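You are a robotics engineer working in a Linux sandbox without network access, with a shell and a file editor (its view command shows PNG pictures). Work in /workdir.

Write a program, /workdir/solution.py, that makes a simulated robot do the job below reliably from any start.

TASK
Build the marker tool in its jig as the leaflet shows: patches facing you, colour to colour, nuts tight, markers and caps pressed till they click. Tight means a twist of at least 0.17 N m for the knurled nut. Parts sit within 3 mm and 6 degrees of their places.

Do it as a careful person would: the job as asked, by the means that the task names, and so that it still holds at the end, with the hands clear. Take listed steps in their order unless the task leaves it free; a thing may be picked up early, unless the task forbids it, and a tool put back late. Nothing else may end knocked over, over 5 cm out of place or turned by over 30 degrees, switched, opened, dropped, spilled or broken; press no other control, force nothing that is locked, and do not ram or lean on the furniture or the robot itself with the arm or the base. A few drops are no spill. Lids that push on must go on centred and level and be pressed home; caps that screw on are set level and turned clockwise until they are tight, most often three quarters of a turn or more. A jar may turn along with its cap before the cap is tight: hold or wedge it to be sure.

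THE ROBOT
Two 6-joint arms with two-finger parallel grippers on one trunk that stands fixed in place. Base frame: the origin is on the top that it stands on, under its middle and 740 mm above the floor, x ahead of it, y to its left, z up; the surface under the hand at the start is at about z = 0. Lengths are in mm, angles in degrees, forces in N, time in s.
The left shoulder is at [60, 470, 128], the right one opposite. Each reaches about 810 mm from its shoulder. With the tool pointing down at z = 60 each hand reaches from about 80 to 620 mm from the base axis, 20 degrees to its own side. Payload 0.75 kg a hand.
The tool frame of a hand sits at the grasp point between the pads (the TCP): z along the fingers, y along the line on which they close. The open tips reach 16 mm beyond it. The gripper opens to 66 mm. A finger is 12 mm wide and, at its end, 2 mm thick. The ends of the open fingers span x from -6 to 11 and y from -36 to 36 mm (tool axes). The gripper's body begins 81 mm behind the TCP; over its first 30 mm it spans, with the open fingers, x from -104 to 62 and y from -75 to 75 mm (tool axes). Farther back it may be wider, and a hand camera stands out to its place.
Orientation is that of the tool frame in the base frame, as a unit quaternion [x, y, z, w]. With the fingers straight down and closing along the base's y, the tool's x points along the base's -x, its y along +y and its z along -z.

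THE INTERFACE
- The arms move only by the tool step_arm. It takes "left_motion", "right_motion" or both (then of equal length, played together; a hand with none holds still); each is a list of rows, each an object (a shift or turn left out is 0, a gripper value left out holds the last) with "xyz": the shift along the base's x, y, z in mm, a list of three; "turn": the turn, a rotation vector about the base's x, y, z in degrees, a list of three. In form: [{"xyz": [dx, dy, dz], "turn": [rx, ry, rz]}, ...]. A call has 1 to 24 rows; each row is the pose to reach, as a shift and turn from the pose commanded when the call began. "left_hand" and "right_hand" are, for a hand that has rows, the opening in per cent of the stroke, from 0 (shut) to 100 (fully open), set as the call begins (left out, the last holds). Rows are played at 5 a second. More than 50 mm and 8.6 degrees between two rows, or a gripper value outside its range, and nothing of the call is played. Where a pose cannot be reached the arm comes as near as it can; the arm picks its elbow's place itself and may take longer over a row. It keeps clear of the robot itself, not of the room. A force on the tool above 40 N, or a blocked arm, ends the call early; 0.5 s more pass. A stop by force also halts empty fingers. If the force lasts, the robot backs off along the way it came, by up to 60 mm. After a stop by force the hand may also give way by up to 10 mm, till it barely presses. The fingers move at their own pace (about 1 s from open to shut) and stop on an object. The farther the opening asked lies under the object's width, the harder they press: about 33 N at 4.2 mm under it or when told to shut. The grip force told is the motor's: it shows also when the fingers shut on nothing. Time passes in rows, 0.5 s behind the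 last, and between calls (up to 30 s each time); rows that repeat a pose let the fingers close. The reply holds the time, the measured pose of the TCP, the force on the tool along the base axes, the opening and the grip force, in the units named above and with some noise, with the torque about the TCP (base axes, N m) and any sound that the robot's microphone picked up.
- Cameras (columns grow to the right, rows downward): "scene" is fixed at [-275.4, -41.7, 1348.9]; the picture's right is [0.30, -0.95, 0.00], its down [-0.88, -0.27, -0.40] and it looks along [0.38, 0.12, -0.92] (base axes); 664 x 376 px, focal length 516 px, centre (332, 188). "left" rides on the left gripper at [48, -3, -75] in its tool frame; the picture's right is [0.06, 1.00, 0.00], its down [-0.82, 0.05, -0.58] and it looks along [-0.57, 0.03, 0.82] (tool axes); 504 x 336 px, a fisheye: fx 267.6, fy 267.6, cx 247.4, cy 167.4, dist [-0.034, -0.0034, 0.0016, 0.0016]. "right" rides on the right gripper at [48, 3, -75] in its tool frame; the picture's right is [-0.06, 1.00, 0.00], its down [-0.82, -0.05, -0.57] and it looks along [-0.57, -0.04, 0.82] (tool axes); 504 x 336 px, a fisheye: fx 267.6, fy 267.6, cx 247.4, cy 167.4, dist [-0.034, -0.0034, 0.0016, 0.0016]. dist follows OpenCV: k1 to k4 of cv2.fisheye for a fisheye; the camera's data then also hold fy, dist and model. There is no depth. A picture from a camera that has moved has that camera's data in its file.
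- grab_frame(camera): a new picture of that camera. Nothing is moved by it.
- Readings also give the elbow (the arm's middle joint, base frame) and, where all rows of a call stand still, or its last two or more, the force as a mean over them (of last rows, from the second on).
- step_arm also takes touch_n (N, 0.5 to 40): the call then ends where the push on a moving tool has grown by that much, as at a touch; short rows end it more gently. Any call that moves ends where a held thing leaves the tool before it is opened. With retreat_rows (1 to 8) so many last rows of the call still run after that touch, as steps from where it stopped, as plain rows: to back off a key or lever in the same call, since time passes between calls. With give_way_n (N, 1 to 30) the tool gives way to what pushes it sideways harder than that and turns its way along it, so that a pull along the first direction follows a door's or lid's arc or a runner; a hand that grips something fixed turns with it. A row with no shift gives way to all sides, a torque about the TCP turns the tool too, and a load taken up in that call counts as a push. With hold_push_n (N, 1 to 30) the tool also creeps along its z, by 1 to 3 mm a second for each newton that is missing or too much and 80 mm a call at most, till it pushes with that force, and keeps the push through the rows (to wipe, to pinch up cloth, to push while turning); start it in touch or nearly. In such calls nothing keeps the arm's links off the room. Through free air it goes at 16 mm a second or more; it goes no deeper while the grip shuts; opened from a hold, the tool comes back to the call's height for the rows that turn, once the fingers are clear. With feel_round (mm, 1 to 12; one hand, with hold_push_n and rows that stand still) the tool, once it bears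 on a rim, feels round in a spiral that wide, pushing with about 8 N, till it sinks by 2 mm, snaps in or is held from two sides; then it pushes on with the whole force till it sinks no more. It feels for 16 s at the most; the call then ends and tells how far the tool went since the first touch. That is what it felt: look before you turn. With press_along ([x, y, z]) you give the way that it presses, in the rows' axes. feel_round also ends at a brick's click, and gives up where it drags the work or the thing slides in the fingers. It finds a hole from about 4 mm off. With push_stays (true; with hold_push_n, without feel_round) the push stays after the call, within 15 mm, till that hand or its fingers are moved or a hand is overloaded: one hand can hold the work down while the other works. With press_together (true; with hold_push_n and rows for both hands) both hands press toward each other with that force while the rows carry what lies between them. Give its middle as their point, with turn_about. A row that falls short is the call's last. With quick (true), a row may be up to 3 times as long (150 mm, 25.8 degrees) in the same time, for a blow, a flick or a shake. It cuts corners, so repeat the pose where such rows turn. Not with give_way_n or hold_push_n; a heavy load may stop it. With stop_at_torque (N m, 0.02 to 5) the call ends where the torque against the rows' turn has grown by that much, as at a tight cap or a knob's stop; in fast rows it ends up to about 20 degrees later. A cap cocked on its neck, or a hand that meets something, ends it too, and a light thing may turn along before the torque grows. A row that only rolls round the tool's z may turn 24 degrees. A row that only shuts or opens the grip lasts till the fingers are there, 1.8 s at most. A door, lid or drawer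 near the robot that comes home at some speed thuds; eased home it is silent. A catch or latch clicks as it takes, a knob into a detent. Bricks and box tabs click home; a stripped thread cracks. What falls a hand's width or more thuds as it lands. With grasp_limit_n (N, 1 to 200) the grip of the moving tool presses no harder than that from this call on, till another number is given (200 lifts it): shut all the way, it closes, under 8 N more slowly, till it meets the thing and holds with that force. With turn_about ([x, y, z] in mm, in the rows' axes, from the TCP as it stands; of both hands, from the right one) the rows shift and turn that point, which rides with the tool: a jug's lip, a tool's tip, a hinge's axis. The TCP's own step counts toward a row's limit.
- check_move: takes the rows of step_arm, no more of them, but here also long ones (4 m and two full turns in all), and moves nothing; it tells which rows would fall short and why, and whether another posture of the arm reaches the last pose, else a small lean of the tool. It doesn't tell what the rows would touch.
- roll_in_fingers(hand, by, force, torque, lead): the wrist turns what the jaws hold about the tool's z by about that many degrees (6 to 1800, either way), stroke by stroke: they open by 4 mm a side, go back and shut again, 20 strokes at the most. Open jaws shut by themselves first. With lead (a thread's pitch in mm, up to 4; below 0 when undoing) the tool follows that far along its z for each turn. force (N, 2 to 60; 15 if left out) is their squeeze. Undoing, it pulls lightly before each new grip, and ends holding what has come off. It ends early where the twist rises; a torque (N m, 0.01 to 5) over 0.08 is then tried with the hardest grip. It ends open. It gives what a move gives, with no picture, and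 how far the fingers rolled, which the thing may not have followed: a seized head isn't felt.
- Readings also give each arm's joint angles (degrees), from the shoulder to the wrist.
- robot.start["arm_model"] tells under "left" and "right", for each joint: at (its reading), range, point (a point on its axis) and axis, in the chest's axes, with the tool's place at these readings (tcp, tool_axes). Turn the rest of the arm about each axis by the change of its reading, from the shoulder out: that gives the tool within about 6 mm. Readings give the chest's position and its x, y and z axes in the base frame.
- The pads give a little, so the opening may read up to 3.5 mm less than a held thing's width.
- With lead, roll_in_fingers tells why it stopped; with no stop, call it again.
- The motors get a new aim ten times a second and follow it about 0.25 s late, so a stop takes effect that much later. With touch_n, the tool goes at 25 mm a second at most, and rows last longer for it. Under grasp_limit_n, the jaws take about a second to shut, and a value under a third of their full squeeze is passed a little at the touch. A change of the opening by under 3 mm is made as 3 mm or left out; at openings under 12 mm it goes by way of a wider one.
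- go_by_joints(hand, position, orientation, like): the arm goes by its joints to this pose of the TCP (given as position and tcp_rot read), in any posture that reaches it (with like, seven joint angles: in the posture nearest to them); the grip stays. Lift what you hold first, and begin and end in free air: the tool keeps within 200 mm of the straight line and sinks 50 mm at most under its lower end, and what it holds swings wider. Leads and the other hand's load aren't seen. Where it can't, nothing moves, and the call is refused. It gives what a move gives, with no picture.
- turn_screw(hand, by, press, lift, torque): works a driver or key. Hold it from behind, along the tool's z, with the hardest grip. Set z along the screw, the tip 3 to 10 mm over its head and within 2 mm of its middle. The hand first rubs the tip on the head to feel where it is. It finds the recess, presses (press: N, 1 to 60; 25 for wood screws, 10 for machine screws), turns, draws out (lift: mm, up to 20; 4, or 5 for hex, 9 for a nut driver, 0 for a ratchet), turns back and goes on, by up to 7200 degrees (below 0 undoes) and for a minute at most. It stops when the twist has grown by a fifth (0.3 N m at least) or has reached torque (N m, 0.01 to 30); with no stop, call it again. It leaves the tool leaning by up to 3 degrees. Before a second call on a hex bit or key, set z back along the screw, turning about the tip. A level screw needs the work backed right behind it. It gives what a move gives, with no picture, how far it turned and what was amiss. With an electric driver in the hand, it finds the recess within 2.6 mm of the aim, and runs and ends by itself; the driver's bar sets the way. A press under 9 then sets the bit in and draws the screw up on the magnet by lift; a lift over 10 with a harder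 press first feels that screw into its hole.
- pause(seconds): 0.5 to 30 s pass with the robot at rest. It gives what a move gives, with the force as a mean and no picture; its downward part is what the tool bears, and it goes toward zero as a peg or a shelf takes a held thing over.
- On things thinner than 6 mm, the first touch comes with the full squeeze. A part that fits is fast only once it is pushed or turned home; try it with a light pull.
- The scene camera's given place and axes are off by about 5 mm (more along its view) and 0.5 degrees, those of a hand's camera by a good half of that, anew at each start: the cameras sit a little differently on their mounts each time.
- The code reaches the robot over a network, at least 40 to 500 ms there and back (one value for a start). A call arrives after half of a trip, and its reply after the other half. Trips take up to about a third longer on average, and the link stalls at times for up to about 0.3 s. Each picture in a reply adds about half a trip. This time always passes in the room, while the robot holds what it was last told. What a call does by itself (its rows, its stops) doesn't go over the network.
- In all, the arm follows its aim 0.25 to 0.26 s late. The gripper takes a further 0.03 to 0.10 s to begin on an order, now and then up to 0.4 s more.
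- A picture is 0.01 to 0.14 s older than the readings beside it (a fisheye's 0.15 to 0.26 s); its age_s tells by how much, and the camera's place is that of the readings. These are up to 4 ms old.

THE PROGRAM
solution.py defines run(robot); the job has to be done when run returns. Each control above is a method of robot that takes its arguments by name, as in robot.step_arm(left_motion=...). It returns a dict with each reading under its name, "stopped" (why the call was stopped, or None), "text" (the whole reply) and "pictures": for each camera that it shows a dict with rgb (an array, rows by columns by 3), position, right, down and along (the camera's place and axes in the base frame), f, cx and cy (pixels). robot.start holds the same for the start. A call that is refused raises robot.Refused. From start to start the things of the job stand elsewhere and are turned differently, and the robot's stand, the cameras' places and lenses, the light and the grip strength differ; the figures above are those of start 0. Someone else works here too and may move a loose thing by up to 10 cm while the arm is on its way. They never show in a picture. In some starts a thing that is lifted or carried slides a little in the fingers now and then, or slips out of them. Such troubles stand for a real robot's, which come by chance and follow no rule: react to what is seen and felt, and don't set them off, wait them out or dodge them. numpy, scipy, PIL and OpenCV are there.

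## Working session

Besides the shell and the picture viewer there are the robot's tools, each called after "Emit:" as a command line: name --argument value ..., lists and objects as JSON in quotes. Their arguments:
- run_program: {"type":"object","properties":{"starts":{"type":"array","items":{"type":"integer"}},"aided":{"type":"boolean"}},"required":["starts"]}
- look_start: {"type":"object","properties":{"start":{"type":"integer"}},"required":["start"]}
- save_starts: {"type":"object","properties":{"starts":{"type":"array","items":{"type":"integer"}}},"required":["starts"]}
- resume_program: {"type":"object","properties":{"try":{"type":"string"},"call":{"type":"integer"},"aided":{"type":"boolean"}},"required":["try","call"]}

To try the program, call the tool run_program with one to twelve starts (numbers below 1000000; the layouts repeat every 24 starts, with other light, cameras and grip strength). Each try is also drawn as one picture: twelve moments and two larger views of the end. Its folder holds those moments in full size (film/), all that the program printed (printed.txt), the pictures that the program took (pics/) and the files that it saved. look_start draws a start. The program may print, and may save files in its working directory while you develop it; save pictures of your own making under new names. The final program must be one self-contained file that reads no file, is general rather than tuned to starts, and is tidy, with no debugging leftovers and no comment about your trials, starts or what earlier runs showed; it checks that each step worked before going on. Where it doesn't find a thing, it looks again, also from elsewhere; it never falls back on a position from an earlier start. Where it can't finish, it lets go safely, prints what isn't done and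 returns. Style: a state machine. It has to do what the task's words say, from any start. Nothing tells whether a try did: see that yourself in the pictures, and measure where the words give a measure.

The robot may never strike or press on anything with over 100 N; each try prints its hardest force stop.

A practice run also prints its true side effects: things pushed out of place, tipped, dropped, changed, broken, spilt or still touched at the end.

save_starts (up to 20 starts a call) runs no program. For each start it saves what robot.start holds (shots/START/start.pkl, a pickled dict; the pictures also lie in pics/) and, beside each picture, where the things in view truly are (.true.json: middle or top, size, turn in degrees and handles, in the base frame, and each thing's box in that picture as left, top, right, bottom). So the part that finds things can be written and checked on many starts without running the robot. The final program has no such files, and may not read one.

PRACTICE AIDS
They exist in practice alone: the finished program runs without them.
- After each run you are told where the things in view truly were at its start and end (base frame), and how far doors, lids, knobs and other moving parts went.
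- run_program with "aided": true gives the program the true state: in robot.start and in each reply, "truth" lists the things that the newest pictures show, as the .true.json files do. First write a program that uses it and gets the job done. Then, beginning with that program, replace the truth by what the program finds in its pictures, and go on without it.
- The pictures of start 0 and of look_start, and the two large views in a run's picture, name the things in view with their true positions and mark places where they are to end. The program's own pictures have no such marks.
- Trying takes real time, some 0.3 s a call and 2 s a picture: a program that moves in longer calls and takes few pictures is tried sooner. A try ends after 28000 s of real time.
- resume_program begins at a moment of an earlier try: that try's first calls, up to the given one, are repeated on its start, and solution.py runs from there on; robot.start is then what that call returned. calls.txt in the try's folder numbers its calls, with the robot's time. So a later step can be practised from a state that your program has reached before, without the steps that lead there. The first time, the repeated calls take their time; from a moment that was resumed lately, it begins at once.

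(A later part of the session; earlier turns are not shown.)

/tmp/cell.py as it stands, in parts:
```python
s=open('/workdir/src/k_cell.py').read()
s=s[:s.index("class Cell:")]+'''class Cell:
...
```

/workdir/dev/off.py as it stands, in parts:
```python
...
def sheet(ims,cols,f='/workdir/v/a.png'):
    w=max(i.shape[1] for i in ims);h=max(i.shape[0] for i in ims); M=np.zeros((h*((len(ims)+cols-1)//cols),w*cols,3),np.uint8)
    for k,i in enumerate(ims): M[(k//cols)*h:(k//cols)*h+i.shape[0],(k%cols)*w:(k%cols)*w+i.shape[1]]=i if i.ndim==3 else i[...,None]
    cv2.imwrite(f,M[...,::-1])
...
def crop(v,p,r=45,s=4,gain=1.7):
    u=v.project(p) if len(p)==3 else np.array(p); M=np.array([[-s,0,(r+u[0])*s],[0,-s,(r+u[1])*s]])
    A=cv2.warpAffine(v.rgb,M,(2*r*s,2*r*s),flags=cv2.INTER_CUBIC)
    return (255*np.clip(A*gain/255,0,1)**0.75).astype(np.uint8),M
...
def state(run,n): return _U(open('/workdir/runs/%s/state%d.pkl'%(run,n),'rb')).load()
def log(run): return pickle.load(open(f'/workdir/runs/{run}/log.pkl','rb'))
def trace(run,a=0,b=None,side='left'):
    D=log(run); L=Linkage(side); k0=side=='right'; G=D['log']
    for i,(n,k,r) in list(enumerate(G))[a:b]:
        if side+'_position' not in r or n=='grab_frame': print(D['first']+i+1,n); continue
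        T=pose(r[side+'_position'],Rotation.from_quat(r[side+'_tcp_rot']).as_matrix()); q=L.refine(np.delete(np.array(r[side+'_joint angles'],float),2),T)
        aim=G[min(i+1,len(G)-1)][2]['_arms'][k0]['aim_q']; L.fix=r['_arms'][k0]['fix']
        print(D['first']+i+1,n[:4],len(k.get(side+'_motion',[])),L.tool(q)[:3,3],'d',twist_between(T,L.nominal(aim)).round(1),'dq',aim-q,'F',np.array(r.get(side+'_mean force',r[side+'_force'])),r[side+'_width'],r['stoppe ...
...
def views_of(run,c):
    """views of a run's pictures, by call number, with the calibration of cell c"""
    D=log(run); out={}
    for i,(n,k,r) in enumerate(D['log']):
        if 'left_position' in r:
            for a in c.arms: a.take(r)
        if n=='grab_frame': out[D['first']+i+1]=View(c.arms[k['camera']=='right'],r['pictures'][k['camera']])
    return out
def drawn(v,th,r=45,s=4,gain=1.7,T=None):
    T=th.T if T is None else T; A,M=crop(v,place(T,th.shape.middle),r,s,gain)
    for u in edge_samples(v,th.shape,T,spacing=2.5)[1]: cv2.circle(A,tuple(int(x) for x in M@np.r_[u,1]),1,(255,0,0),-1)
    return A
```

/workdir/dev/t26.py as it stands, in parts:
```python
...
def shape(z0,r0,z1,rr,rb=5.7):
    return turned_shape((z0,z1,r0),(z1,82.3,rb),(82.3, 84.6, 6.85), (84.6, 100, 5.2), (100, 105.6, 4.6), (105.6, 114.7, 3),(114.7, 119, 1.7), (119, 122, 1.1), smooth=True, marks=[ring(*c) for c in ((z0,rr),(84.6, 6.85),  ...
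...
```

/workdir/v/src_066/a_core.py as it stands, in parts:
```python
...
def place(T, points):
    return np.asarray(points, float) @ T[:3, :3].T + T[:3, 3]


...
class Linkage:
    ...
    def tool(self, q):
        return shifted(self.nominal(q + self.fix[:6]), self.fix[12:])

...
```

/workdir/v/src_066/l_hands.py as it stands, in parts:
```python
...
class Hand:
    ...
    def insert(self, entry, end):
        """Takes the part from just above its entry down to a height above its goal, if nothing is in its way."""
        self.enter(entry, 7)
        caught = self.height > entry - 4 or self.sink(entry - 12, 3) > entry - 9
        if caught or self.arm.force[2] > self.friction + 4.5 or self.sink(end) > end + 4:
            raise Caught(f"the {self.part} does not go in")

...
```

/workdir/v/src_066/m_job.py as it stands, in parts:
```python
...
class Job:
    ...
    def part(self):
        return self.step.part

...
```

```bash
cd /workdir && cat src/i_grasp.py src/g_room.py
```

```text
# ----------------------------------------------------------- planning grasps

PAD_MIDDLE, FINGER_END = 2.7, 16.0
HOVER = 42.0
LEFT_SHOULDER = Linkage("left").shoulder
# For each kind: its width in the fingers, the height of the grasp and that of the fingertips
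# when the tool is upright, and how far it is lifted to come free.
GRIPS = {"housing": (34, 68, 59, 30), "plate": (34, 5.5, 1.8, 35), "spring": (20.4, 22, 17.5, 40),
         "plunger": (18, 43, 37, 40), "nut": (23.2, 11, 6, 40), "marker": (11.4, 58, 50, 48), "cap": (15.2, 31, 24, 45)}
LEANS = {"housing": (0, 15, -15, 30, -30), "plate": (0, 8, -8), "nut": (0,),
         "marker": (0, 15, 25, 35, 45, 55, 65, 75), "cap": (0, 12, 22, 32, 45, 55, 65)}
USUAL_LEANS = (0, 12, -12, 22, -22, 32, -32, 45, -45, 55, -55, 65, -65)


class Grasp:
    """A thing's pose in the hand, its width there, the point between the pads, and a cost."""

    def __init__(self, R, point, pad, width, cost):
        self.hold, self.point, self.width, self.cost = inverse(pose(point - R @ pad, R)), point, width, cost


def grasps_of(thing, tilt, cramped):
    """The ways to hold a thing. One that is only ferried, to rest at a tilt, may be held at any slant or by its ends."""
    width, height, tips, _ = GRIPS[thing.kind]
    lying, upended, awkward = is_lying(thing.T), is_upended(thing.T), tilt is not None and thing.kind in ROUND
    length = 2 * thing.shape.middle[2]

    def pad(slant, edge):
        deep, slant = height - tips, math.radians(abs(slant))
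        if lying or upended:
            over_bench = thing.shape.rounds[0, 4] if lying else length / 2
            deep = min(deep, (over_bench - 1.4 - 5.5 * math.sin(slant)) / max(math.cos(slant), 0.1))
        return np.array([PAD_MIDDLE + edge, 0, FINGER_END - deep])

    places = [(length / 2 if upended else height, 0, 0)]
    if awkward and thing.kind != "nut":
        places += [(z, 0, 5 + abs(z / length - 0.5) * 15) for z in length * np.array([0.08, 0.3, 0.92])] if lying else [
            (height, edge, 8) for edge in (-3.5, 3.5)]
    leans = range(-140, 141, 5 if cramped else 10) if awkward else LEANS.get(thing.kind, USUAL_LEANS)
    best_lean = (angle_between(thing.axis, EZ) + tilt) / 2 if awkward else 0
    for (z, edge, extra), lean, look in itertools.product(places, leans, (0,) if thing.kind in ROUND else (0, 180)):
        if not lying or abs(lean) > 33:
            cost = extra + ((abs(lean) - best_lean) / 22) ** 2 + 3 * (lean < -20 and tilt is None)
            yield Grasp(tool_turn(look, lean), z * EZ, pad(90 * (1 + upended) - abs(lean), edge), width, cost)
    if awkward and lying and thing.kind in ("spring", "plunger", "cap"):
        for edge, slant, side in itertools.product((0, -3.5, 3.5), (0, 12, -12, 22, -22, 32, -32, 42, -42), (1, -1)):
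            R = about(2, slant) @ np.c_[-side * EY, -side * EZ, EX]
            cost = 2 + 6 * (edge != 0) + (slant / 22) ** 2
            yield Grasp(R, thing.shape.middle, pad(slant, edge), np.ptp(thing.shape.rims[:, 2]), cost)


def spins_of(thing, T):
    """The poses that are as good as T, by the thing's symmetry."""
    if thing.kind not in ROUND:
        return [T @ flat_pose(0, 0, 0, a) for a in ((0, 180) if thing.kind == "plate" else (0,))]
    if is_lying(T):
        level = unit(np.cross(EZ, T[:3, 2]))
        return [pose(T[:3, 3], np.c_[np.cross(y, T[:3, 2]), y, T[:3, 2]]) for y in (level, -level)]
    return [T @ flat_pose(0, 0, 0, a) for a in range(0, 360, 15)]


def sources_of(thing):
    """The equal poses at which a thing may be taken."""
    sources = spins_of(thing, thing.T)
    if thing.kind == "spring" and is_lying(thing.T):
        sources += spins_of(thing, end_for_end(thing))
    return sources


def reachable(arm, T):
    """The joint readings for a pose in the usual posture, or None."""
    return next((q for q in arm.solutions(T, 6) if q[4] > 14 and q[2] > 30), None)


def strain(q):
    return (abs(q[5]) / 150) ** 4 + (q[3] / 45) ** 2 + (max(55 - q[2], 0) / 15) ** 2 + (max(40 - q[4], 0) / 20) ** 2


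def crowding(room, arm, q, width, thing):
    """A cost for how close the hand comes to other things; infinite where it would touch."""
    balls = body_balls(arm, q, width)
    fingers, floor = balls[:, 3] == 0, support(room.standing(), balls[:, :2])
    if (balls[:, 2] - floor).min() < -1:
        return math.inf
    balls[:, 2] = np.maximum(balls[:, 2], floor + 3)
    gaps = room.gaps(balls, [thing])
    finger_gap = gaps[fingers].min()
    body_gap = min(gaps[~fingers].min(), (balls[~fingers, 2] - balls[~fingers, 3]).min(), guard_gap(arm, q, width))
    if finger_gap < (-0.9 if room.cramped else 0.8) or body_gap < (0.3 if room.cramped else 3):
        return math.inf
    return 6 / (finger_gap + 1) + 25 / (body_gap + 2)


def backed(T, distance):
    return T @ pose((0, 0, -distance))


def best_approach(room, arm, thing, poses, grasp, rise, bound=math.inf):
    """Of a thing's equal poses, the one best worked at with a grasp: (cost, pose, opening), or None."""
    best, options = None, []
    for T in poses:
        tool = T @ inverse(grasp.hold)
        qs = [reachable(arm, at) for at in (tool, backed(tool, HOVER), shifted(tool, rise * EZ))]
        if all(q is not None and np.abs(q - qs[0]).max() < 60 for q in qs):
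            failures = sum(norm(twist_between(tool, other)) < 15 for other in room.shunned)
            options.append((max(strain(q) for q in qs) + 6 * failures, T, qs))
    for cost, T, qs in sorted(options, key=lambda option: option[0]):
        eye, point = arm.camera(qs[1])[:3, 3], place(T, [grasp.point])
        screens = [t for t in room.standing(thing) if t.kind in ROUND and t.distance(point)[0] > 8]
        if cost < bound and not any(t.hides(eye, point, 4)[0] for t in screens):
            for spare in (20, 12, 7):
                width, total = min(grasp.width + spare, 66), cost + 14 / spare
                for q, share in zip(qs, (1, 0.2, 0.2)):
                    if total < bound:
                        total += share * crowding(room, arm, q, width, thing)
                if total < bound:
                    best, bound = (total, T, width), total
    return best


class Plan:
    """How an arm takes a thing (at one of its equal poses) and where it puts it."""

    def __init__(self, cost, arm, grasp, source, opening, target, release):
        self.cost, self.arm, self.grasp = cost, arm, grasp
        self.source, self.opening, self.target, self.release = source, opening, target, release


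def takes_of(room, arm, thing, tilt=None):
    """The good ways to take a thing, the best first: (cost, grasp, pose, opening)."""
    takes, bound = [], math.inf
    for grasp in sorted(grasps_of(thing, tilt, room.cramped), key=lambda grasp: grasp.cost):
        take = grasp.cost < bound and best_approach(room, arm, thing, sources_of(thing), grasp, GRIPS[thing.kind][3])
        if take:
            takes.append((grasp.cost + take[0], grasp, *take[1:]))
            bound = bound if tilt is None else min(bound, takes[-1][0] + 5)
    return sorted(takes, key=lambda take: take[0])


def plan_move(room, arm, thing, takes, target, rise):
    """The best plan to bring a thing to a target from a height above it, or None."""
    best, bound = None, math.inf
    for cost, grasp, source, opening in takes:
        put = cost + 1 < bound and best_approach(room, arm, thing, spins_of(thing, target), grasp, rise, bound - cost)
        if put:
            bound = cost + put[0]
            best = Plan(bound, arm, grasp, source, opening, *put[1:])
    return best


def plan_fit(room, arm, thing, goal, rise):
    return plan_move(room, arm, thing, takes_of(room, arm, thing), goal, rise)


def free_spots(room, thing, arm):
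    """Free places on the bench where an arm may set a thing down for the left one, the best first."""
    points = Chart([], (120, 440, -80, 460), 20).points(10).reshape(-1, 3)
    gaps = np.min([t.distance(points) for t in room.standing(thing)], axis=0) - thing.shape.radius
    reach = lambda shoulder: np.linalg.norm((points - shoulder)[:, :2], axis=1)
    cost = 900 / np.clip(gaps, 1e-3, 70) + sum(np.maximum(np.abs(reach(shoulder) - 360) - 110, 0) ** 2 / 400
                                               for shoulder in (arm.shoulder, LEFT_SHOULDER))
    spots = []
    for i in np.argsort(cost):
        if cost[i] < 110 and all(norm(points[i, :2] - spot[:2]) > 35 for spot in spots):
            spots.append(points[i] * (1, 1, 0))
    return spots[:8]


def resting_tilts(thing):
    """How a ferried thing may be set down. A fallen nut is stood up, a quarter of a turn at a time."""
    if thing.kind == "nut" and is_lying(thing.T):
        return 0, 90
    return (90,) if thing.axis[2] < 0.7 or thing.kind in ("cap", "marker") else (0,)


def resting_poses(thing, spot, tilt):
    if tilt:
        return [lying_pose(thing.shape, spot, yaw) for yaw in range(0, 360, 45)]
    return [flat_pose(*spot, yaw) for yaw in ((0,) if thing.kind in ROUND else range(0, 360, 45))]


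def plan_aside(room, arm, left, thing, goal, rise, tilt):
    """A plan to set a thing down on the bench, from where the left arm can bring it on; or None."""
    takes, was = takes_of(room, arm, thing, tilt), thing.T
    for spot in free_spots(room, thing, arm) if takes else ():
        options = []
        for thing.T in resting_poses(thing, spot, tilt):
            if thing.kind == "nut" and tilt:
                onward = plan_move(room, left, thing, takes_of(room, left, thing, 0), pose(spot), 50)
            else:
                onward = plan_fit(room, left, thing, goal, rise)
            if onward is not None:
                options.append((onward.cost, thing.T))
        thing.T = was
        for _, T in sorted(options, key=lambda option: option[0]):
            plan = plan_move(room, arm, thing, takes, T, 50)
            if plan is not None:
                return plan
    return None


def viewpoint(room, arm, point, look, far, skip, slant):
    """Joint readings from which the camera sees a point well, about along a heading; or None."""
    options = []
    for swing, lean, more in itertools.product((0, 25, -25, 55, -55), (5, -12, 22, 40), (0, 45, 100)):
        options.append((abs(swing) / 30 + abs(lean - slant) / 25 + more / 35, look + swing, lean, far + more))
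    for _, toward, lean, distance in sorted(options):
        R = tool_turn(toward, lean)
        eye = point - distance * R @ arm.mount[:3, :3] @ unit([0, -0.26, 1])
        at = eye - R @ arm.true_mount()[:3, 3]
        q = reachable(arm, pose(at, R))
        if q is not None and norm(at - arm.shoulder) > 140 and room.clearance(arm, q, 66) > 10:
            if not any(t.hides(eye, point[None], 4)[0] for t in room.standing(*skip)):
                return q
    return None


# ------------------------------------------------------------- keeping clear

FINGER_STATIONS = np.array([16, 10, 4, -3, -11, -20, -30, -42, -55, -72])
STRAYS = 43.0
FOOT_ZONE, POLE_ZONE = turned_shape((0, 86, 115)), turned_shape((0, 46, 53), (46, 900, 35))


def body_balls(arm, q, width):
    """Balls (x, y, z, radius) that cover an arm with its hand. The fingers are points and come first."""
    T, points, axes = arm.chain(q + arm.fix[:6])
    fingers = finger_points(width, FINGER_STATIONS).reshape(-1, 3)
    hand = np.vstack([np.c_[fingers, np.zeros(len(fingers))], HAND_BALLS])
    hand[:, :3] = place(T, hand[:, :3])
    shoulder, elbow, wrist = points[1:4]
    corner = shoulder + turn(-axes[1] * 11.31) @ (elbow - shoulder) * 0.98
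    links = [(*(elbow + t * (wrist - elbow)), 36) for t in np.linspace(0.1, 0.9, 6)]
    links += [(*(p + side * 33 * axes[1]), 24) for p in (corner, elbow) for side in (-1, 1)]
    return np.vstack([hand, links]) + np.r_[arm.fix[12:], 0]


def guard_gap(arm, q, width):
    """How far the hand is from the zones round its arm's foot and the pole, which the robot guards by its readings."""
    gap, at = math.inf, arm.nominal(q)[:3, 3]
    for zone, middle, size in ((FOOT_ZONE, arm.shoulder * (1, 1, 0), 300), (POLE_ZONE, np.zeros(3), 230)):
        if norm((at - middle)[:2]) < size:
            balls = body_balls(arm, q - arm.fix[:6], width)
            gap = min(gap, (zone.distance(balls[:, :3] - arm.fix[12:] - middle) - balls[:, 3]).min())
    return gap


def fixed_things():
    """The robot's pole and the arms' feet."""
    foot = turned_shape((0, 22, 112), (22, 150, 66))
    return [Thing("pole", turned_shape((0, 44, 52), (44, 900, 39)), pose()),
            Thing("foot", foot, pose((60, 470, 0))), Thing("foot", foot, pose((60, -470, 0)))]


class Room:
    """What the hands have to keep clear of."""

    def __init__(self):
        self.things = fixed_things()
        self.wall = 595.0
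        self.cramped = False  # whether grasps may be planned without a margin
        self.shunned = []  # poses of the tool at which taking a part has failed

    def standing(self, *skip):
        return [t for t in self.things if t.T is not None and t not in skip]

    def gaps(self, balls, skip=()):
        """Each ball's distance from the nearest thing, up to 40 mm."""
        centres, radii = balls[:, :3], balls[:, 3]
        gaps = np.minimum(self.wall - centres[:, 1] - radii, 40.0)
        things = self.standing(*skip)
        middles, sizes = np.array([t.middle for t in things]), np.array([t.shape.radius for t in things])
        near = np.linalg.norm(centres - middles[:, None], axis=2) < sizes[:, None] + radii + 40
        for thing, which in zip(things, near):
            if which.any():
                gaps[which] = np.minimum(gaps[which], thing.distance(centres[which]) - radii[which])
        return gaps

    def margins(self, arm, q, width):
        """How far an arm and its load are from all things, from the guarded zones, and from the layer where strays may be."""
        balls = body_balls(arm, q, width)
        if arm.load is not None:
            hull = place(arm.tool(q) @ arm.hold, arm.load.shape.hull)
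            balls = np.vstack([balls, np.c_[hull, np.zeros(len(hull))]])
        strays = max([STRAYS] + [t.shape.rims[:, 2].max() + 13 for t in self.things if t.T is None])
        return np.array([self.gaps(balls, [arm.load]).min(), guard_gap(arm, q, width), (balls[:, 2] - balls[:, 3]).min() - strays])

    def clearance(self, arm, q, width):
        return self.margins(arm, q, width).min()

    def leg_is_free(self, arm, a, b, width, needs):
        """Whether the joints can go straight from a to b. needs gives the margins wanted at a point."""
        ends = arm.tool(a)[:3, 3], arm.tool(b)[:3, 3]
        count = math.ceil(max(norm(ends[0] - ends[1]) / 18, np.abs(b - a).max() / 5, 1))
        for i in sorted(range(1, count + 1), key=lambda i: -(i & -i)):
            q = a + (b - a) * i / count
            if np.any(self.margins(arm, q, width) < needs(q)):
                return False
        return True

    def way(self, arm, goal, width, thorough=True):
        """Joint readings that lead to the goal through free air, or None."""
        ends = [(arm.tool(q)[:3, 3], self.margins(arm, q, width)) for q in (arm.q, goal)]
        for most, growth in ((18.0, 0.12), (9.0, 0.04))[:1 + thorough]:
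            def needs(q):
                at = arm.tool(q)[:3, 3]
                return np.minimum(most, np.min([room - 2 + growth * norm(at - end) for end, room in ends], axis=0))

            def free(a, b):
                key = a.tobytes() + b.tobytes()
                if key not in known:
                    known[key] = self.leg_is_free(arm, a, b, width, needs)
                return known[key]

            known = {}
            way = plain_way(arm, goal, free)
            if way is not None:
                return way
        return grown_way(arm.q, goal, free) if thorough else None


def detours(arm, q):
    """Joint readings above and beside q."""
    T = arm.tool(q)
    out = unit((T[:3, 3] - arm.shoulder) * (1, 1, 0))
    steps = ((50, 0), (110, 0), (60, 60), (60, -60), (170, 0), (130, 110), (130, -110), (0, 90))
    found = [arm.solve(shifted(T, up * EZ + away * out), q) for up, away in steps]
    return [new for new in found if new is not None] + [q - (0, lift, 0, 0, 0, 0) for lift in (8, 16) if q[1] > 0]


def plain_way(arm, goal, free):
    """The shortest of the ways over a few likely points whose legs are all free."""
    start = arm.q
    if free(start, goal):
        return [goal]
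    firsts = [q for q in detours(arm, start) if free(start, q)]
    lasts = [q for q in detours(arm, goal) if free(q, goal)]
    high = [np.r_[max(q[0], 20), -5, 85, 0, 90, q[5]] for q in (start, goal, (start + goal) / 2)]
    ways = [[q] for q in firsts + lasts + detours(arm, (start + goal) / 2) + high] + [[a, b] for a in firsts for b in lasts]
    ways += [[a, m, b] for a in firsts[:2] for m in high for b in lasts[:2]]
    length = lambda way: np.abs(np.diff([start, *way, goal], axis=0)[:, :5]).sum() + 15 * len(way)
    for way in sorted(ways, key=length):
        if all(free(a, b) for a, b in zip([start] + way, way + [goal])):
            return way + [goal]
    return None


def grown_way(start, goal, free):
    """A way found by growing random trees from both ends till they can be joined, or None."""
    random, trees = np.random.default_rng(0), ([[start]], [[goal]])
    low = np.maximum(np.minimum(start, goal) - (30, 40, 40, 30, 30, 30), JOINT_RANGE[:, 0] + 5)
    high = np.minimum(np.maximum(start, goal) + (30, 10, 25, 30, 30, 30), JOINT_RANGE[:, 1] - 5)
    nearest = lambda tree, q: min(tree, key=lambda branch: norm(branch[-1] - q))
    for n in range(500):
        aim = random.uniform(low, high)
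        branch = nearest(trees[n % 2], aim)
        new = branch[-1] + unit(aim - branch[-1]) * random.uniform(4, 25)
        if new[4] > 12 and free(branch[-1], new):
            trees[n % 2].append(branch + [new])
            other = nearest(trees[1 - n % 2], new)
            if free(new, other[-1]):
                way = (branch + [new] + other[::-1])[::1 - 2 * (n % 2)]
                short = [0]
                while short[-1] < len(way) - 1:
                    at = short[-1]
                    short.append(next((k for k in range(len(way) - 1, at + 1, -1) if free(way[at], way[k])), at + 1))
                return [way[k] for k in short[1:]]
    return None
```

```bash
cd /workdir && cat dev/off.py; cat src/f_parts.py; sed -n '/^406 /,/^440 /p' runs/066_start243/calls.txt | cut -c1-160 | head -40
```

```text
import sys,pickle,glob,time,types
import numpy as np
np.set_printoptions(suppress=True,precision=2,linewidth=170)
SRC=''.join(open(f).read() for f in sorted(glob.glob('/workdir/src/*.py')))
import os; open('/workdir/dev/prog.%d'%os.getpid(),'w').write(SRC); os.replace('/workdir/dev/prog.%d'%os.getpid(),'/workdir/dev/prog.py'); sys.path.insert(0,'/workdir/dev'); sys.dont_write_bytecode=True
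import prog; from prog import *
def load(name):
    D=pickle.load(open(f'/workdir/runs/{name}/log.pkl','rb'))
    cell=types.SimpleNamespace(robot=types.SimpleNamespace(start=D['start']))
    arms=[Arm(cell,h) for h in('left','right')]; views=[]
    for n,(c,k,r) in enumerate(D['log']):
        if 'left_position' in r:
            for a in arms: a.take(r)
        if c=='grab_frame' and k['camera']!='scene':
            v=View(arms[k['camera']=='right'],r['pictures'][k['camera']]); v.call=n+1; v.truth=r.get('truth'); views.append(v)
    return arms,views,D
def sheet(ims,cols,f='/workdir/v/a.png'):
    w=max(i.shape[1] for i in ims);h=max(i.shape[0] for i in ims); M=np.zeros((h*((len(ims)+cols-1)//cols),w*cols,3),np.uint8)
    for k,i in enumerate(ims): M[(k//cols)*h:(k//cols)*h+i.shape[0],(k%cols)*w:(k%cols)*w+i.shape[1]]=i if i.ndim==3 else i[...,None]
    cv2.imwrite(f,M[...,::-1])
def ortho(views,o,ex,ey,w,h,s=5,mincos=0.5,grid=10,gain=1.6):
    o,ex,ey=map(lambda a:np.array(a,float),(o,ex,ey)); n=np.cross(ex,ey)
    u,v=np.meshgrid((np.arange(int(w*s))+.5)/s-w/2,h/2-(np.arange(int(h*s))+.5)/s); P=o+u[...,None]*ex+v[...,None]*ey
    L=[sample(V.rgb,V.project(P),cv2.INTER_CUBIC) for V in views if unit(V.eye-o)@n>mincos]
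    A=(255*np.clip(np.median(L,0)*gain/255,0,1)**0.75).astype(np.uint8)
    for x in np.arange(-(w//2//grid)*grid,w/2,grid):
        for y in np.arange(-(h//2//grid)*grid,h/2,grid): cv2.circle(A,(int((x+w/2)*s),int((h/2-y)*s)),1+int(x==0 and y==0),(255,255,0) if x and y else (255,0,0),-1)
    return A
def load19():
    arms,views,D=load('009_start19'); fixes,Ts=pickle.load(open('/workdir/dev/c19.pkl','rb'))
    for a,f in zip(arms,fixes): a.fix[:]=f
    for v in views: v.locate()
    for v,T in zip(views,Ts): v.set_pose(T)
    return arms,views,D
def crop(v,p,r=45,s=4,gain=1.7):
    u=v.project(p) if len(p)==3 else np.array(p); M=np.array([[-s,0,(r+u[0])*s],[0,-s,(r+u[1])*s]])
    A=cv2.warpAffine(v.rgb,M,(2*r*s,2*r*s),flags=cv2.INTER_CUBIC)
    return (255*np.clip(A*gain/255,0,1)**0.75).astype(np.uint8),M
import os
def cal(name,n=None):
    arms,views,D=load(name); f=f'/workdir/runs/{name}/cal.pkl'; views=views[:n]
    if not os.path.exists(f):
        use=[a for a in arms if any(v.arm is a for v in views)]
        pts=calibrate(use,views); pickle.dump(([a.fix for a in arms],[v.T for v in views],pts),open(f,'wb'))
    fixes,Ts,pts=pickle.load(open(f,'rb'))
    for a,x in zip(arms,fixes): a.fix[:]=x
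    for v,T in zip(views,Ts): v.locate(); v.set_pose(T)
    return arms,views,pts
RUNS=['010_start%d'%s for s in(29,32,41,47,33,36)]
def big(r): return [Thing(k,SHAPES[k],T) for k,T in pickle.load(open(f'/workdir/runs/{r}/big.pkl','rb'))]
def to_mine(r):
    from truth import truth
    TR=truth(int(r.split('start')[1])); B={t.kind:t for t in big(r)}
    a=np.array([[t for t in TR if t['name'].endswith(n)][0]['centre'][:2] for n in('housing','plate','orange marker')]); b=np.array([B[k].T[:2,3] for k in('housing','plate','marker rack')])
    A,Bc=a-a.mean(0),b-b.mean(0); th=np.arctan2((A[:,0]*Bc[:,1]-A[:,1]*Bc[:,0]).sum(),(A*Bc).sum()); R=about(2,np.degrees(th))
    T=pose(np.r_[b.mean(0),0]-R@np.r_[a.mean(0),0],R)
    for t in TR: t['p']=place(T,t['centre'])
    return TR
import pickle as _pk
class _U(_pk.Unpickler):
    def persistent_load(s,k):
        return None if k=='robot' else {} if k=='cache' else SHAPES[k[6:]] if k.startswith('shape:') else getattr(prog,k[6:])
def state(run,n): return _U(open('/workdir/runs/%s/state%d.pkl'%(run,n),'rb')).load()
def log(run): return pickle.load(open(f'/workdir/runs/{run}/log.pkl','rb'))
def trace(run,a=0,b=None,side='left'):
    D=log(run); L=Linkage(side); k0=side=='right'; G=D['log']
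    for i,(n,k,r) in list(enumerate(G))[a:b]:
        if side+'_position' not in r or n=='grab_frame': print(D['first']+i+1,n); continue
        T=pose(r[side+'_position'],Rotation.from_quat(r[side+'_tcp_rot']).as_matrix()); q=L.refine(np.delete(np.array(r[side+'_joint angles'],float),2),T)
        aim=G[min(i+1,len(G)-1)][2]['_arms'][k0]['aim_q']; L.fix=r['_arms'][k0]['fix']
        print(D['first']+i+1,n[:4],len(k.get(side+'_motion',[])),L.tool(q)[:3,3],'d',twist_between(T,L.nominal(aim)).round(1),'dq',aim-q,'F',np.array(r.get(side+'_mean force',r[side+'_force'])),r[side+'_width'],r['stopped'] or '')
def pics(run,calls=None):
    D=log(run); return [list(r['pictures'].values())[0]['rgb'] for i,(n,k,r) in enumerate(D['log']) if n=='grab_frame' and (calls is None or D['first']+i+1 in calls)]
def bright(i,g=1.7): return (255*np.clip(i*g/255,0,1)**0.75).astype(np.uint8)
def plot(curves,w=420,h=320,title=''):
    A=np.full((h,w,3),255,np.uint8); al=np.vstack([np.c_[x,y] for x,y in curves]); lo,hi=al.min(0),al.max(0); hi=np.maximum(hi,lo+1e-6)
    f=lambda p:np.c_[20+(p[:,0]-lo[0])/(hi[0]-lo[0])*(w-40),h-20-(p[:,1]-lo[1])/(hi[1]-lo[1])*(h-50)].astype(np.int32)
    for k,(x,y) in enumerate(curves):
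        P=f(np.c_[x,y]); col=[(200,0,0),(0,130,0),(0,0,220),(200,120,0),(150,0,150),(0,150,150)][k%6]; cv2.polylines(A,[P],False,col,1,cv2.LINE_AA)
        for p in P: cv2.circle(A,tuple(map(int,p)),2,col,-1)
    cv2.putText(A,'%s x %.2f..%.2f y %.2f..%.2f'%(title,lo[0],hi[0],lo[1],hi[1]),(5,15),0,0.45,(0,0,0),1,cv2.LINE_AA); return A
def views_of(run,c):
    """views of a run's pictures, by call number, with the calibration of cell c"""
    D=log(run); out={}
    for i,(n,k,r) in enumerate(D['log']):
        if 'left_position' in r:
            for a in c.arms: a.take(r)
        if n=='grab_frame': out[D['first']+i+1]=View(c.arms[k['camera']=='right'],r['pictures'][k['camera']])
    return out
def drawn(v,th,r=45,s=4,gain=1.7,T=None):
    T=th.T if T is None else T; A,M=crop(v,place(T,th.shape.middle),r,s,gain)
    for u in edge_samples(v,th.shape,T,spacing=2.5)[1]: cv2.circle(A,tuple(int(x) for x in M@np.r_[u,1]),1,(255,0,0),-1)
    return A


# --------------------------------------------------------------------- parts

COLOURS = ("orange", "purple", "teal")
ROUND = ("spring", "plunger", "nut", "marker", "cap")
BORES, STUDS = (-30.0, 0.0, 30.0), (-66.0, 66.0)
HOUSING_TOP, PLATE_TOP, SEAT = 80.0, 90.0, 10.0


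def jig_solids():
    boxes = [(-109.5, 109.5, -44, 44, 0, 10)]
    for side in (-1, 1):
        span = lambda a, b: sorted((side * a, side * b))
        boxes += [(*span(56, 85), -23.8, 23.8, 10, 74.7), (*span(78.3, 85), -23.8, 23.8, 74.7, 84.5),
                  (*span(56, 78.3), -23.8, -17.4, 74.7, 84.5), (*span(56, 78.3), 17.4, 23.8, 74.7, 84.5)]
    return boxes, [], [ring(10, 4.7, x, y) for x in (-98, 98) for y in (-33, 33)]


def housing_solids(z):
    return ([(-78, 78, -17, 17, z + 64.7, z + 80), (-46.5, 46.5, -17, 17, z + 8.3, z + 64.7)],
            [(0, 0, z, z + 3, 30)] + [(x, 0, z + 80, z + 98, 2.3) for x in STUDS],
            [mark + z * np.eye(6)[2] for x in BORES for mark in (ring(80, 11.25, x), patch(x))])


def spring_wire():
    turns = np.linspace(0, 7.5, 240)
    z = np.interp(turns, (0, 0.9, 6.6, 7.5), (0.7, 1.9, 28.1, 29.3))
    return np.c_[9.5 * np.cos(2 * np.pi * turns), 9.5 * np.sin(2 * np.pi * turns), z]


def patch(x):
    return outline(*[(x + dx, -17, z) for dx, z in ((-11.4, 51.3), (11.4, 51.3), (11.4, 75.7), (-11.4, 75.7))])


SHAPES = {
    "jig": Shape(*jig_solids()),
    "loaded jig": Shape(*(a + b for a, b in zip(jig_solids(), housing_solids(SEAT)))),
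    "marker rack": Shape([(-85, 85, -85, 25, 0, 8.5), (-75, 75, -16, 16, 8.5, 40.5)],
                         [(x, -62, 8.5, 23.5, 4.9) for x in (-52, 0, 52)]),
    "plate rack": Shape([(-90, 90, -90.5, 28.6, 0, 8), (-49, -42, -23, 23, 8, 16), (42, 49, -23, 23, 8, 16)],
                        [(x, -62.6, 8, 20.3, 6.4) for x in (-55, 0, 55)]),
    "housing": Shape(*housing_solids(0)),
    "plate": Shape([(-78, 78, -17, 17, 0, 10)], (),
                   [ring(10, 10.2, x) for x in BORES] + [ring(10, 3.5, x) for x in STUDS]),
    "spring": turned_shape((0, 30, 10.2), clear=True),
    "plunger": turned_shape((2, 34.5, 10.95), (34.5, 50, 9), marks=[ring(50, 6.1)]),
    "nut": turned_shape((5.8, 14.05, 11.8), (14.05, 16, 11), (0, 5.8, 7), smooth=True, marks=[
        ring(*circle) for circle in ((0, 3.15), (0, 7), (5.8, 11.8), (14.05, 11.8), (16, 11), (16, 3.15))]),
    "marker": turned_shape((0, 20, 5), (20, 82.3, 5.7), (82.3, 84.6, 6.85), (84.6, 100, 5.2), (100, 105.6, 4.6),
                           (105.6, 114.7, 3), (114.7, 119, 1.7), (119, 122, 1.1), smooth=True, marks=[
        ring(*circle) for circle in ((0, 5), (84.6, 6.85), (84.6, 5.2), (105.6, 4.3), (114.7, 1.8))]),
    "cap": turned_shape((0, 47, 7.4), (47, 49.1, 6.6), marks=[ring(0, 7.35), ring(0, 5.9), ring(49.1, 6.6)], smooth=True),
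}
406 767.7 s grab_frame
407 771.5 s step_arm
408 774.5 s step_arm
409 774.7 s grab_frame
410 776.4 s step_arm
411 776.7 s grab_frame
412 778.6 s step_arm
413 780.4 s step_arm
414 782.7 s step_arm
415 783.0 s grab_frame
416 788.8 s step_arm
417 790.4 s step_arm
418 790.6 s grab_frame
419 793.2 s step_arm
420 793.4 s grab_frame
421 796.9 s step_arm
422 798.5 s step_arm
423 803.5 s step_arm
424 805.0 s step_arm
425 806.5 s step_arm
426 812.2 s step_arm
427 817.7 s step_arm
428 818.9 s step_arm
429 820.8 s step_arm
430 826.4 s step_arm
431 828.0 s step_arm
432 829.5 s step_arm
433 829.8 s grab_frame
434 832.7 s step_arm
435 832.9 s grab_frame
436 836.7 s step_arm
437 841.7 s step_arm
438 843.2 s step_arm
439 844.8 s step_arm
440 850.4 s step_arm
```

```bash
cd /workdir && cat > /tmp/n1.py <<'EOF'
import sys; sys.path.insert(0,'/workdir/dev')
from off import *
run='066_start243'
trace(run,405,436)
job=state(run,406); c=job.cell; V=views_of(run,c); G=log(run)['log']
nut=[s.part for s in job.steps if s.part.kind=='nut' and not s.done][0]
ims=[]
for k in (409,411): ims.append(drawn(V[k],nut,45,4))
for k in (415,420):
    v=V[k]; h=G[k][2]['_arms'][0]['hold']; T=v.tool@h
    ims.append(drawn(v,nut,65,3,T=T)); ims.append(crop(v,place(T,nut.shape.middle),65,3)[0])
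sheet(ims,3)
EOF
timeout 200 python3 /tmp/n1.py
```

```text
406 grab_frame
407 step 4 [237.45 251.28 190.07] d [ 0.6 -0.5  5.3 -1.1 -0.4 -0.2] dq [-0.08 -0.8  -0.27 -0.01 -0.17 -0.22] F [ 0.97 -4.19  2.09] 43.0 
408 step 11 [414.2   10.95  65.79] d [ 2.7 -1.6  8.1 -1.2 -0.3 -0.1] dq [-0.27 -0.36 -0.82  0.42  0.01 -0.37] F [-11.34  14.93  -2.52] 43.0 
409 grab_frame
410 step 4 [414.6   10.93  44.06] d [ 2.1 -4.5 31.9 -2.7 -1.7 -0.2] dq [ 0.02 -2.75 -0.62  0.19  0.17 -0.15] F [ 14.65 -20.11   0.08] 43.0 
411 grab_frame
412 step 5 [413.65  11.04  24.07] d [ 1.5 -2.1  5.9 -0.7 -0.6 -0.2] dq [ 0.01 -0.43 -0.26 -0.06 -0.24 -0.2 ] F [ 2.05 -3.04  3.52] 43.0 
413 step 5 [413.78   9.57  27.99] d [ 3.  -2.5 17.4 -1.5 -1.1 -0. ] dq [-0.09 -1.5  -0.33 -0.02 -0.04 -0.09] F [-1.91  2.76 -1.01] 21.4 
414 step 8 [413.56   9.76  67.95] d [ 1.9 -2.2  9.5 -0.9 -0.4 -0. ] dq [-0.09  0.01 -1.78  0.17  0.79 -0.15] F [-12.1   16.58  -3.02] 21.1 
415 grab_frame
416 step 23 [266.86 149.91 166.81] d [-0.6  0.5 13.5 -1.8 -1.1 -0.2] dq [ 0.08 -1.94 -0.01 -0.08 -0.23 -0.14] F [ 5.79 -9.83  1.15] 21.1 
417 step 4 [266.01 151.47 148.2 ] d [ 0.4 -0.9  1.3 -0.4 -0.2  0.2] dq [-0.01 -0.17 -0.02  0.04 -0.26  0.16] F [ 0.55 -0.69  4.12] 21.1 
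418 grab_frame
419 step 3 [265.52 151.63 139.72] d [ 0.2 -1.4  1.1 -0.3 -0.6 -0.1] dq [ 0.26 -0.14  0.01 -0.39 -0.38  0.31] F [ 0.82 -0.59  3.85] 21.1 
420 grab_frame
421 step 2 [265.24 151.53 138.42] d [ 1.4 -1.8  2.9 -0.3 -0.1 -0. ] dq [-0.06  0.07 -0.66  0.03  0.27 -0.11] F [-2.3  4.7 -0.7] 21.1 
422 step 4 [265.47 151.36 130.9 ] d [ 1.  -1.9  3.4 -0.5 -0.3 -0.1] dq [ 0.02 -0.17 -0.43 -0.01  0.   -0.03] F [-1.9  4.4  0.9] 21.1 
423 step 21 [266.3  153.97 131.01] d [ 0.7 -1.4  9.8 -1.1 -0.7  0. ] dq [ 0.02 -1.05 -0.5  -0.02  0.23  0.05] F [ 1.5 -4.1  1. ] 21.1 
424 step 4 [266.24 157.71 130.69] d [ 1.3  0.5 13.9 -1.9 -1.1 -0.2] dq [-0.26 -2.02 -0.03  0.11 -0.14 -0.46] F [ 5.02 -9.37  0.36] 21.1 
425 step 4 [266.73 161.91 130.8 ] d [ 0.2 -0.5 13.6 -2.  -1.  -0.1] dq [-0.07 -1.99 -0.02  0.17 -0.22 -0.24] F [ 4.91 -9.69  0.31] 21.1 
426 step 24 [266.24 150.42 133.98] d [ 1.8 -1.4  5.4 -0.8 -0.4  0.5] dq [-0.13 -0.43 -0.47  0.02  0.04  0.41] F [-5.3  6.9 -2.7] 21.1 
427 step 24 [267.09 154.74 135.32] d [-0.4 -1.4 12.8 -1.7 -0.9  0.1] dq [ 0.11 -1.67 -0.26  0.11 -0.03  0.14] F [ 5.1 -9.   0.4] 21.1 
428 step 2 [267.17 154.72 135.33] d [ 1.  -1.7  8.9 -1.1 -0.8  0.1] dq [ 0.06 -0.93 -0.49 -0.1   0.07  0.15] F [ 1.3 -1.9 -1.5] 21.1 
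429 step 6 [267.15 154.27 168.68] d [ 0.6 -0.7 15.8 -2.  -1.3  0.2] dq [ 0.04 -1.84 -0.58 -0.12  0.01  0.22] F [-0.12 -1.05 -5.77] 21.1 
430 step 24 [266.45 152.18 168.25] d [-0.  -2.6  4.3 -0.6 -0.5 -0.4] dq [ 0.26 -0.24 -0.5  -0.14 -0.05 -0.15] F [-3.2  5.7 -2.3] 21.1 
431 step 4 [265.61 151.8  166.48] d [ 0.7 -2.6  5.1 -0.5 -0.6 -0.3] dq [ 0.2  -0.18 -0.73 -0.23  0.16 -0.09] F [-3.92  7.83 -3.28] 21.1 
432 step 4 [265.62 151.85 150.71] d [-0.1 -1.2  1.4 -0.2 -0.3  0. ] dq [ 0.18 -0.06 -0.18 -0.15 -0.04  0.23] F [ 0.48 -0.57  3.96] 21.1 
433 grab_frame
434 step 4 [265.48 152.21 138.1 ] d [ 1.  -0.7  2.1 -0.2 -0.3  0.3] dq [-0.   -0.08 -0.28 -0.15  0.06  0.37] F [ 0.18 -1.05  3.98] 21.1 
435 grab_frame
436 step 4 [265.81 152.25 130.34] d [ 0.7 -2.   4.  -0.4 -0.3  0. ] dq [ 0.06 -0.16 -0.58 -0.01  0.23  0.09] F [-3.3  5.7 -1.4] 21.1 
```

View /workdir/v/a.png

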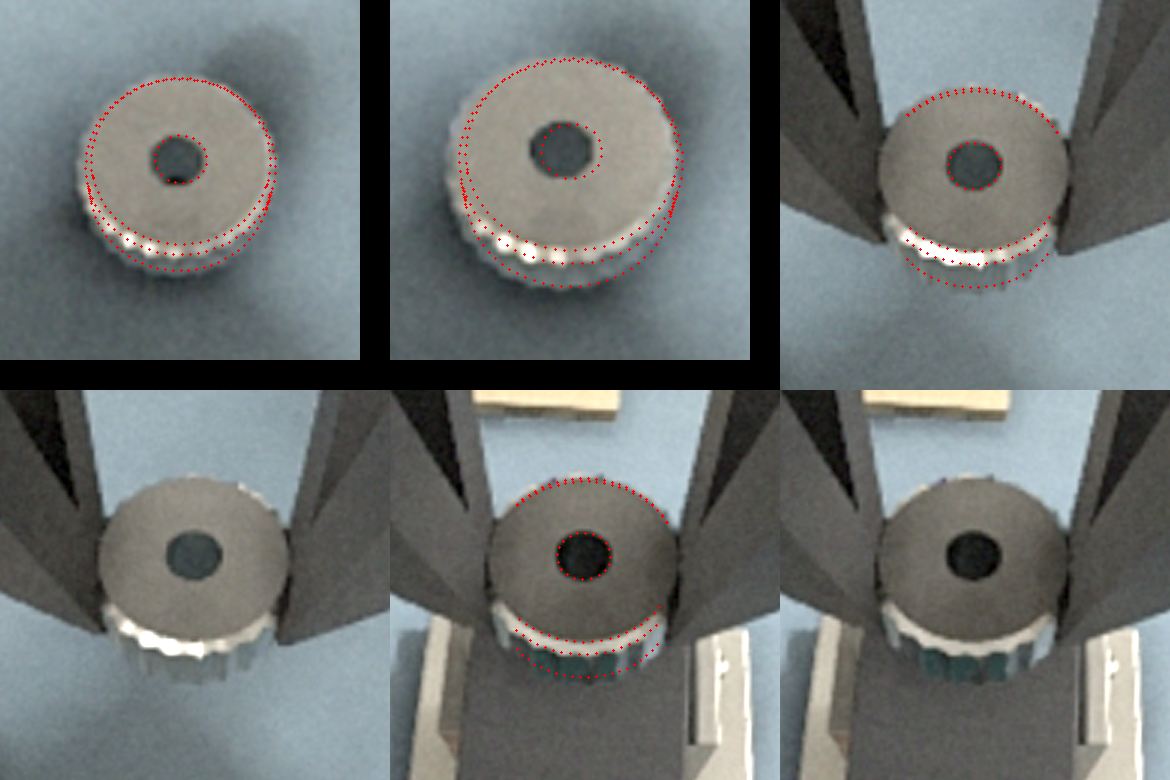

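```bash
cd /workdir && cat src/b_arm.py
```

```text
# -------------------------------------------------------------------- motion

# How far each joint trails its aim: an offset, its sag for 100 mm of its load's lever, its friction, and
# the friction's growth with that lever. The values are refined as the arm moves.
LAG = np.array([[0, 0, 0.17, 0], [0.1, -0.36, 0.22, 0.21], [0.1, -0.18, 0.2, 0.09],
                [0, 0, 0.12, 0], [-0.05, -0.15, 0.22, 0], [0, 0, 0.2, 0]])
LAG_SPREAD = np.array([[0.1, 0, 0.08, 0], [0.15, 0.15, 0.1, 0.08], [0.15, 0.07, 0.1, 0.04],
                       [0.1, 0.2, 0.07, 0], [0.1, 0.2, 0.08, 0.1], [0.1, 0, 0.08, 0]])
GIVE = np.array([0.3, 0.3, 0.13, 0.3, 0.15, 3.5])  # degrees for each N m
BEARING = 13.0  # N upward, more than the joints' friction feigns
SCATTER = 0.08  # degrees by which a joint that is driven is apt to miss


def least_step(J, miss):
    """The joint step that best takes away a miss. It drives few joints, since each that is driven scatters."""
    options = []
    for driven in itertools.product((0, 1), repeat=6):
        A = J * driven
        step = np.linalg.solve(A.T @ A + 1e-4 * np.eye(6), A.T @ miss)
        options.append((norm(miss - A @ step) ** 2 + norm(SCATTER * A) ** 2, step))
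    return min(options, key=lambda option: option[0])[1]


class Arm(Linkage):
    """Moves one arm in true coordinates, making up for its joints' friction."""

    def __init__(self, cell, side):
        super().__init__(side)
        self.cell, self.side = cell, side
        self.lag_model, self.lag_doubt = LAG.copy(), np.array([np.diag(spread ** 2) for spread in LAG_SPREAD])
        self.way = np.zeros(6)
        self.reading_bias, self.cast = [], np.zeros(2, np.float32)
        self.q = self.width = self.force = self.torque = self.read = None
        self.take(cell.robot.start)
        self.aim = self.aim_q = self.astray = None
        self.forget_aim()
        self.opening, self.load, self.hold = 100.0, None, None

    def take(self, reply):
        get = lambda name: reply[f"{self.side}_{name}"]
        self.read = pose(get("position"), Rotation.from_quat(get("tcp_rot")).as_matrix())
        self.q = self.refine(np.delete(np.array(get("joint angles"), float), 2), self.read)
        self.width = get("width")
        self.force = np.array(reply.get(f"{self.side}_mean force", get("force")))
        self.torque = np.array(get("ft_torque"))

    @property
    def T(self):
        return self.tool(self.q)

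    def forget_aim(self):
        """After a stop or a push the robot aims somewhere near the pose that it measures."""
        self.aim, self.aim_q, self.astray = self.read, self.q.copy(), True

    def renew_aim(self):
        """Gives the robot a known aim again, where the arm stands in free air."""
        q = self.q + self.lag(self.q, 0)
        T = self.nominal(q)
        try:
            reply = self.cell.call("go_by_joints", hand=self.side, position=T[:3, 3].tolist(),
                                   orientation=Rotation.from_matrix(T[:3, :3]).as_quat().tolist(),
                                   like=np.insert(q, 2, 0).tolist())
        except self.cell.robot.Refused:
            return
        if reply["stopped"]:
            self.forget_aim()
        else:
            self.aim, self.aim_q, self.astray = T, q, False

    def rows(self, poses):
        twists = [twist_between(self.aim, T) for T in poses]
        return [{"xyz": t[:3].tolist(), "turn": t[3:].tolist()} for t in twists]

    def play(self, aims, width=None, **options):
        """Commands joint aims as they are, row by row. Returns the last reply."""
        if width is not None:
            self.opening = float(np.clip(width / 0.66, 0, 100))
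            options[f"{self.side}_hand"] = self.opening
        reply = None
        for first in range(0, len(aims), 24):
            part = aims[first:first + 24]
            poses = [self.nominal(q) for q in part]
            reply = self.cell.call("step_arm", **{f"{self.side}_motion": self.rows(poses)}, **options)
            if reply["stopped"] or "out of reach" in reply["text"]:
                self.forget_aim()
                reply["stopped"] = reply["stopped"] or "out of reach"
                break
            self.aim, self.aim_q = poses[-1], part[-1]
        return reply

    def subdivide(self, aims, speed):
        """Joint aims with rows put in so that no step is longer than speed allows."""
        out, last = [], self.aim_q
        for q in aims:
            fine = [self.nominal(last + (q - last) * t) for t in np.linspace(0, 1, 5)]
            steps = [twist_between(a, b) for a, b in zip(fine, fine[1:])]
            need = 4 * max(max(norm(s[:3]) / speed, norm(s[3:]) / 7.6) for s in steps)
            count = max(1, math.ceil(max(need, np.abs(q - last).max() / 12)))
            out += [last + (q - last) * (i + 1) / count for i in range(count)]
            last = q
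        return out

    def lag_terms(self, q, way):
        T, points, axes = self.chain(q)
        masses = ((points[2], 0.2 * (np.arange(6) < 2)), (points[3], 0.2), (points[3] + 100 * T[:3, 2], 0.6))
        lever = sum(share * (np.cross(EZ, at - points) * axes).sum(1) for at, share in masses) / 100
        return np.c_[np.ones(6), lever, way * np.ones(6), way * np.abs(lever)]

    def lag(self, q, way):
        """How far the aims lie from joints that turn up (1) or down (-1), or rest free of friction (0)."""
        return (self.lag_terms(q, way) * self.lag_model).sum(1)

    def lead(self, path):
        """The aims that bring the joints along a path in spite of their friction."""
        aims, last = [], self.q
        for q in path:
            moving = np.abs(q - last) > 0.04
            self.way = np.where(moving, np.sign(q - last), self.way)
            last = np.where(moving, q, last)
            aims.append(last + self.lag(q, self.way * moving))
        return aims

    def follow(self, path, speed=42.0, rest=1, free=True):
        """Goes through joint readings. In free air it learns how far the joints trail."""
        before = self.q if len(path) < 2 else path[-2]
        aims = self.subdivide(self.lead(path), speed)
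        reply = self.play(aims + aims[-1:] * rest)
        if not free:
            return
        if reply["stopped"]:
            raise Trouble(f"the {self.side} arm was stopped: {reply['stopped']}")
        if rest and norm(self.miss(self.tool(path[-1]))) > 30:
            self.forget_aim()
            raise Trouble(f"the {self.side} arm did not get where it was sent")
        if self.astray:
            self.renew_aim()
        elif rest:
            self.learn(np.abs(path[-1] - before) > 0.08)

    def learn(self, driven):
        """Takes note of how far the joints that were driven now trail."""
        terms, surprise = self.lag_terms(self.q, self.way), self.aim_q - self.q - self.lag(self.q, self.way)
        for j in np.flatnonzero(driven):
            doubt = self.lag_doubt[j]
            doubt[0, 0] += 0.04 ** 2 + 0.1 * min(max(abs(surprise[j]) - 0.3, 0), 0.5) ** 2
            gain = doubt @ terms[j] / (terms[j] @ doubt @ terms[j] + 0.15 ** 2)
            self.lag_model[j] += gain * np.clip(surprise[j], -0.8, 0.8)
            doubt -= np.outer(gain, terms[j] @ doubt)

    def line(self, T, start=None, step=20.0):
        """Joint readings along the straight line to T, or None where there are none."""
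        q = self.q if start is None else start
        first = self.tool(q)
        twist = twist_between(first, T)
        count = max(1, math.ceil(max(norm(twist[:3]) / step, norm(twist[3:]) / 6)))
        path = []
        for i in range(count):
            new = self.solve(twisted(first, twist * (i + 1) / count), q)
            if new is None or np.abs(new - q).max() > 45:
                return None
            path.append(new)
            q = new
        return path

    def move(self, T, speed=30.0, **options):
        path = self.line(T, step=0.8 * speed)
        if path is None:
            raise Trouble(f"the {self.side} arm has no straight way")
        self.follow(path, speed + 14, **options)

    def miss(self, T, point=(0, 0, 0)):
        """How far a point of the tool is from where it would be with the tool at T."""
        return place(T, point) - place(self.T, point)

    def settle(self, T, point=(0, 0, 0), side=0.5, height=1.0, tries=6, yaw=1.5):
        """Corrects the pose until the tool's point is within the given bounds, or rises off what it bears on."""
        bounds = np.array([side, side, height, 1.2, 1.2, yaw])
        for _ in range(tries):
            if self.force[2] > BEARING:
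                T = shifted(T, (height + 0.3 - self.miss(T, point)[2]) * EZ)
            miss = np.r_[self.miss(T, point), twist_between(self.T, T)[3:]] / bounds
            if max(norm(miss[:2]), *np.abs(miss[2:])) < 1:
                return
            self.follow([self.q + least_step(self.jacobian(self.q, place(self.read, point)) / bounds[:, None], miss)])

    def swing(self, point, rise):
        """The joint step that raises a point of the tool by the shoulder alone."""
        return rise / self.jacobian(self.q, place(self.read, point))[2, 1] * (np.arange(6) == 1)

    def bend(self, force, point):
        """How far the joints' aims have to lie beyond a touch for the tool to press with a force at a point."""
        return GIVE * (np.degrees(self.jacobian(self.q, point)[:3]).T @ force) / 1000

    def grip(self, width, rows=1, **options):
        """Works the fingers with the joints aimed at the middle of their friction, where they don't creep."""
        self.play([self.q + self.lag(self.q, 0)] * rows, width, **options)
```

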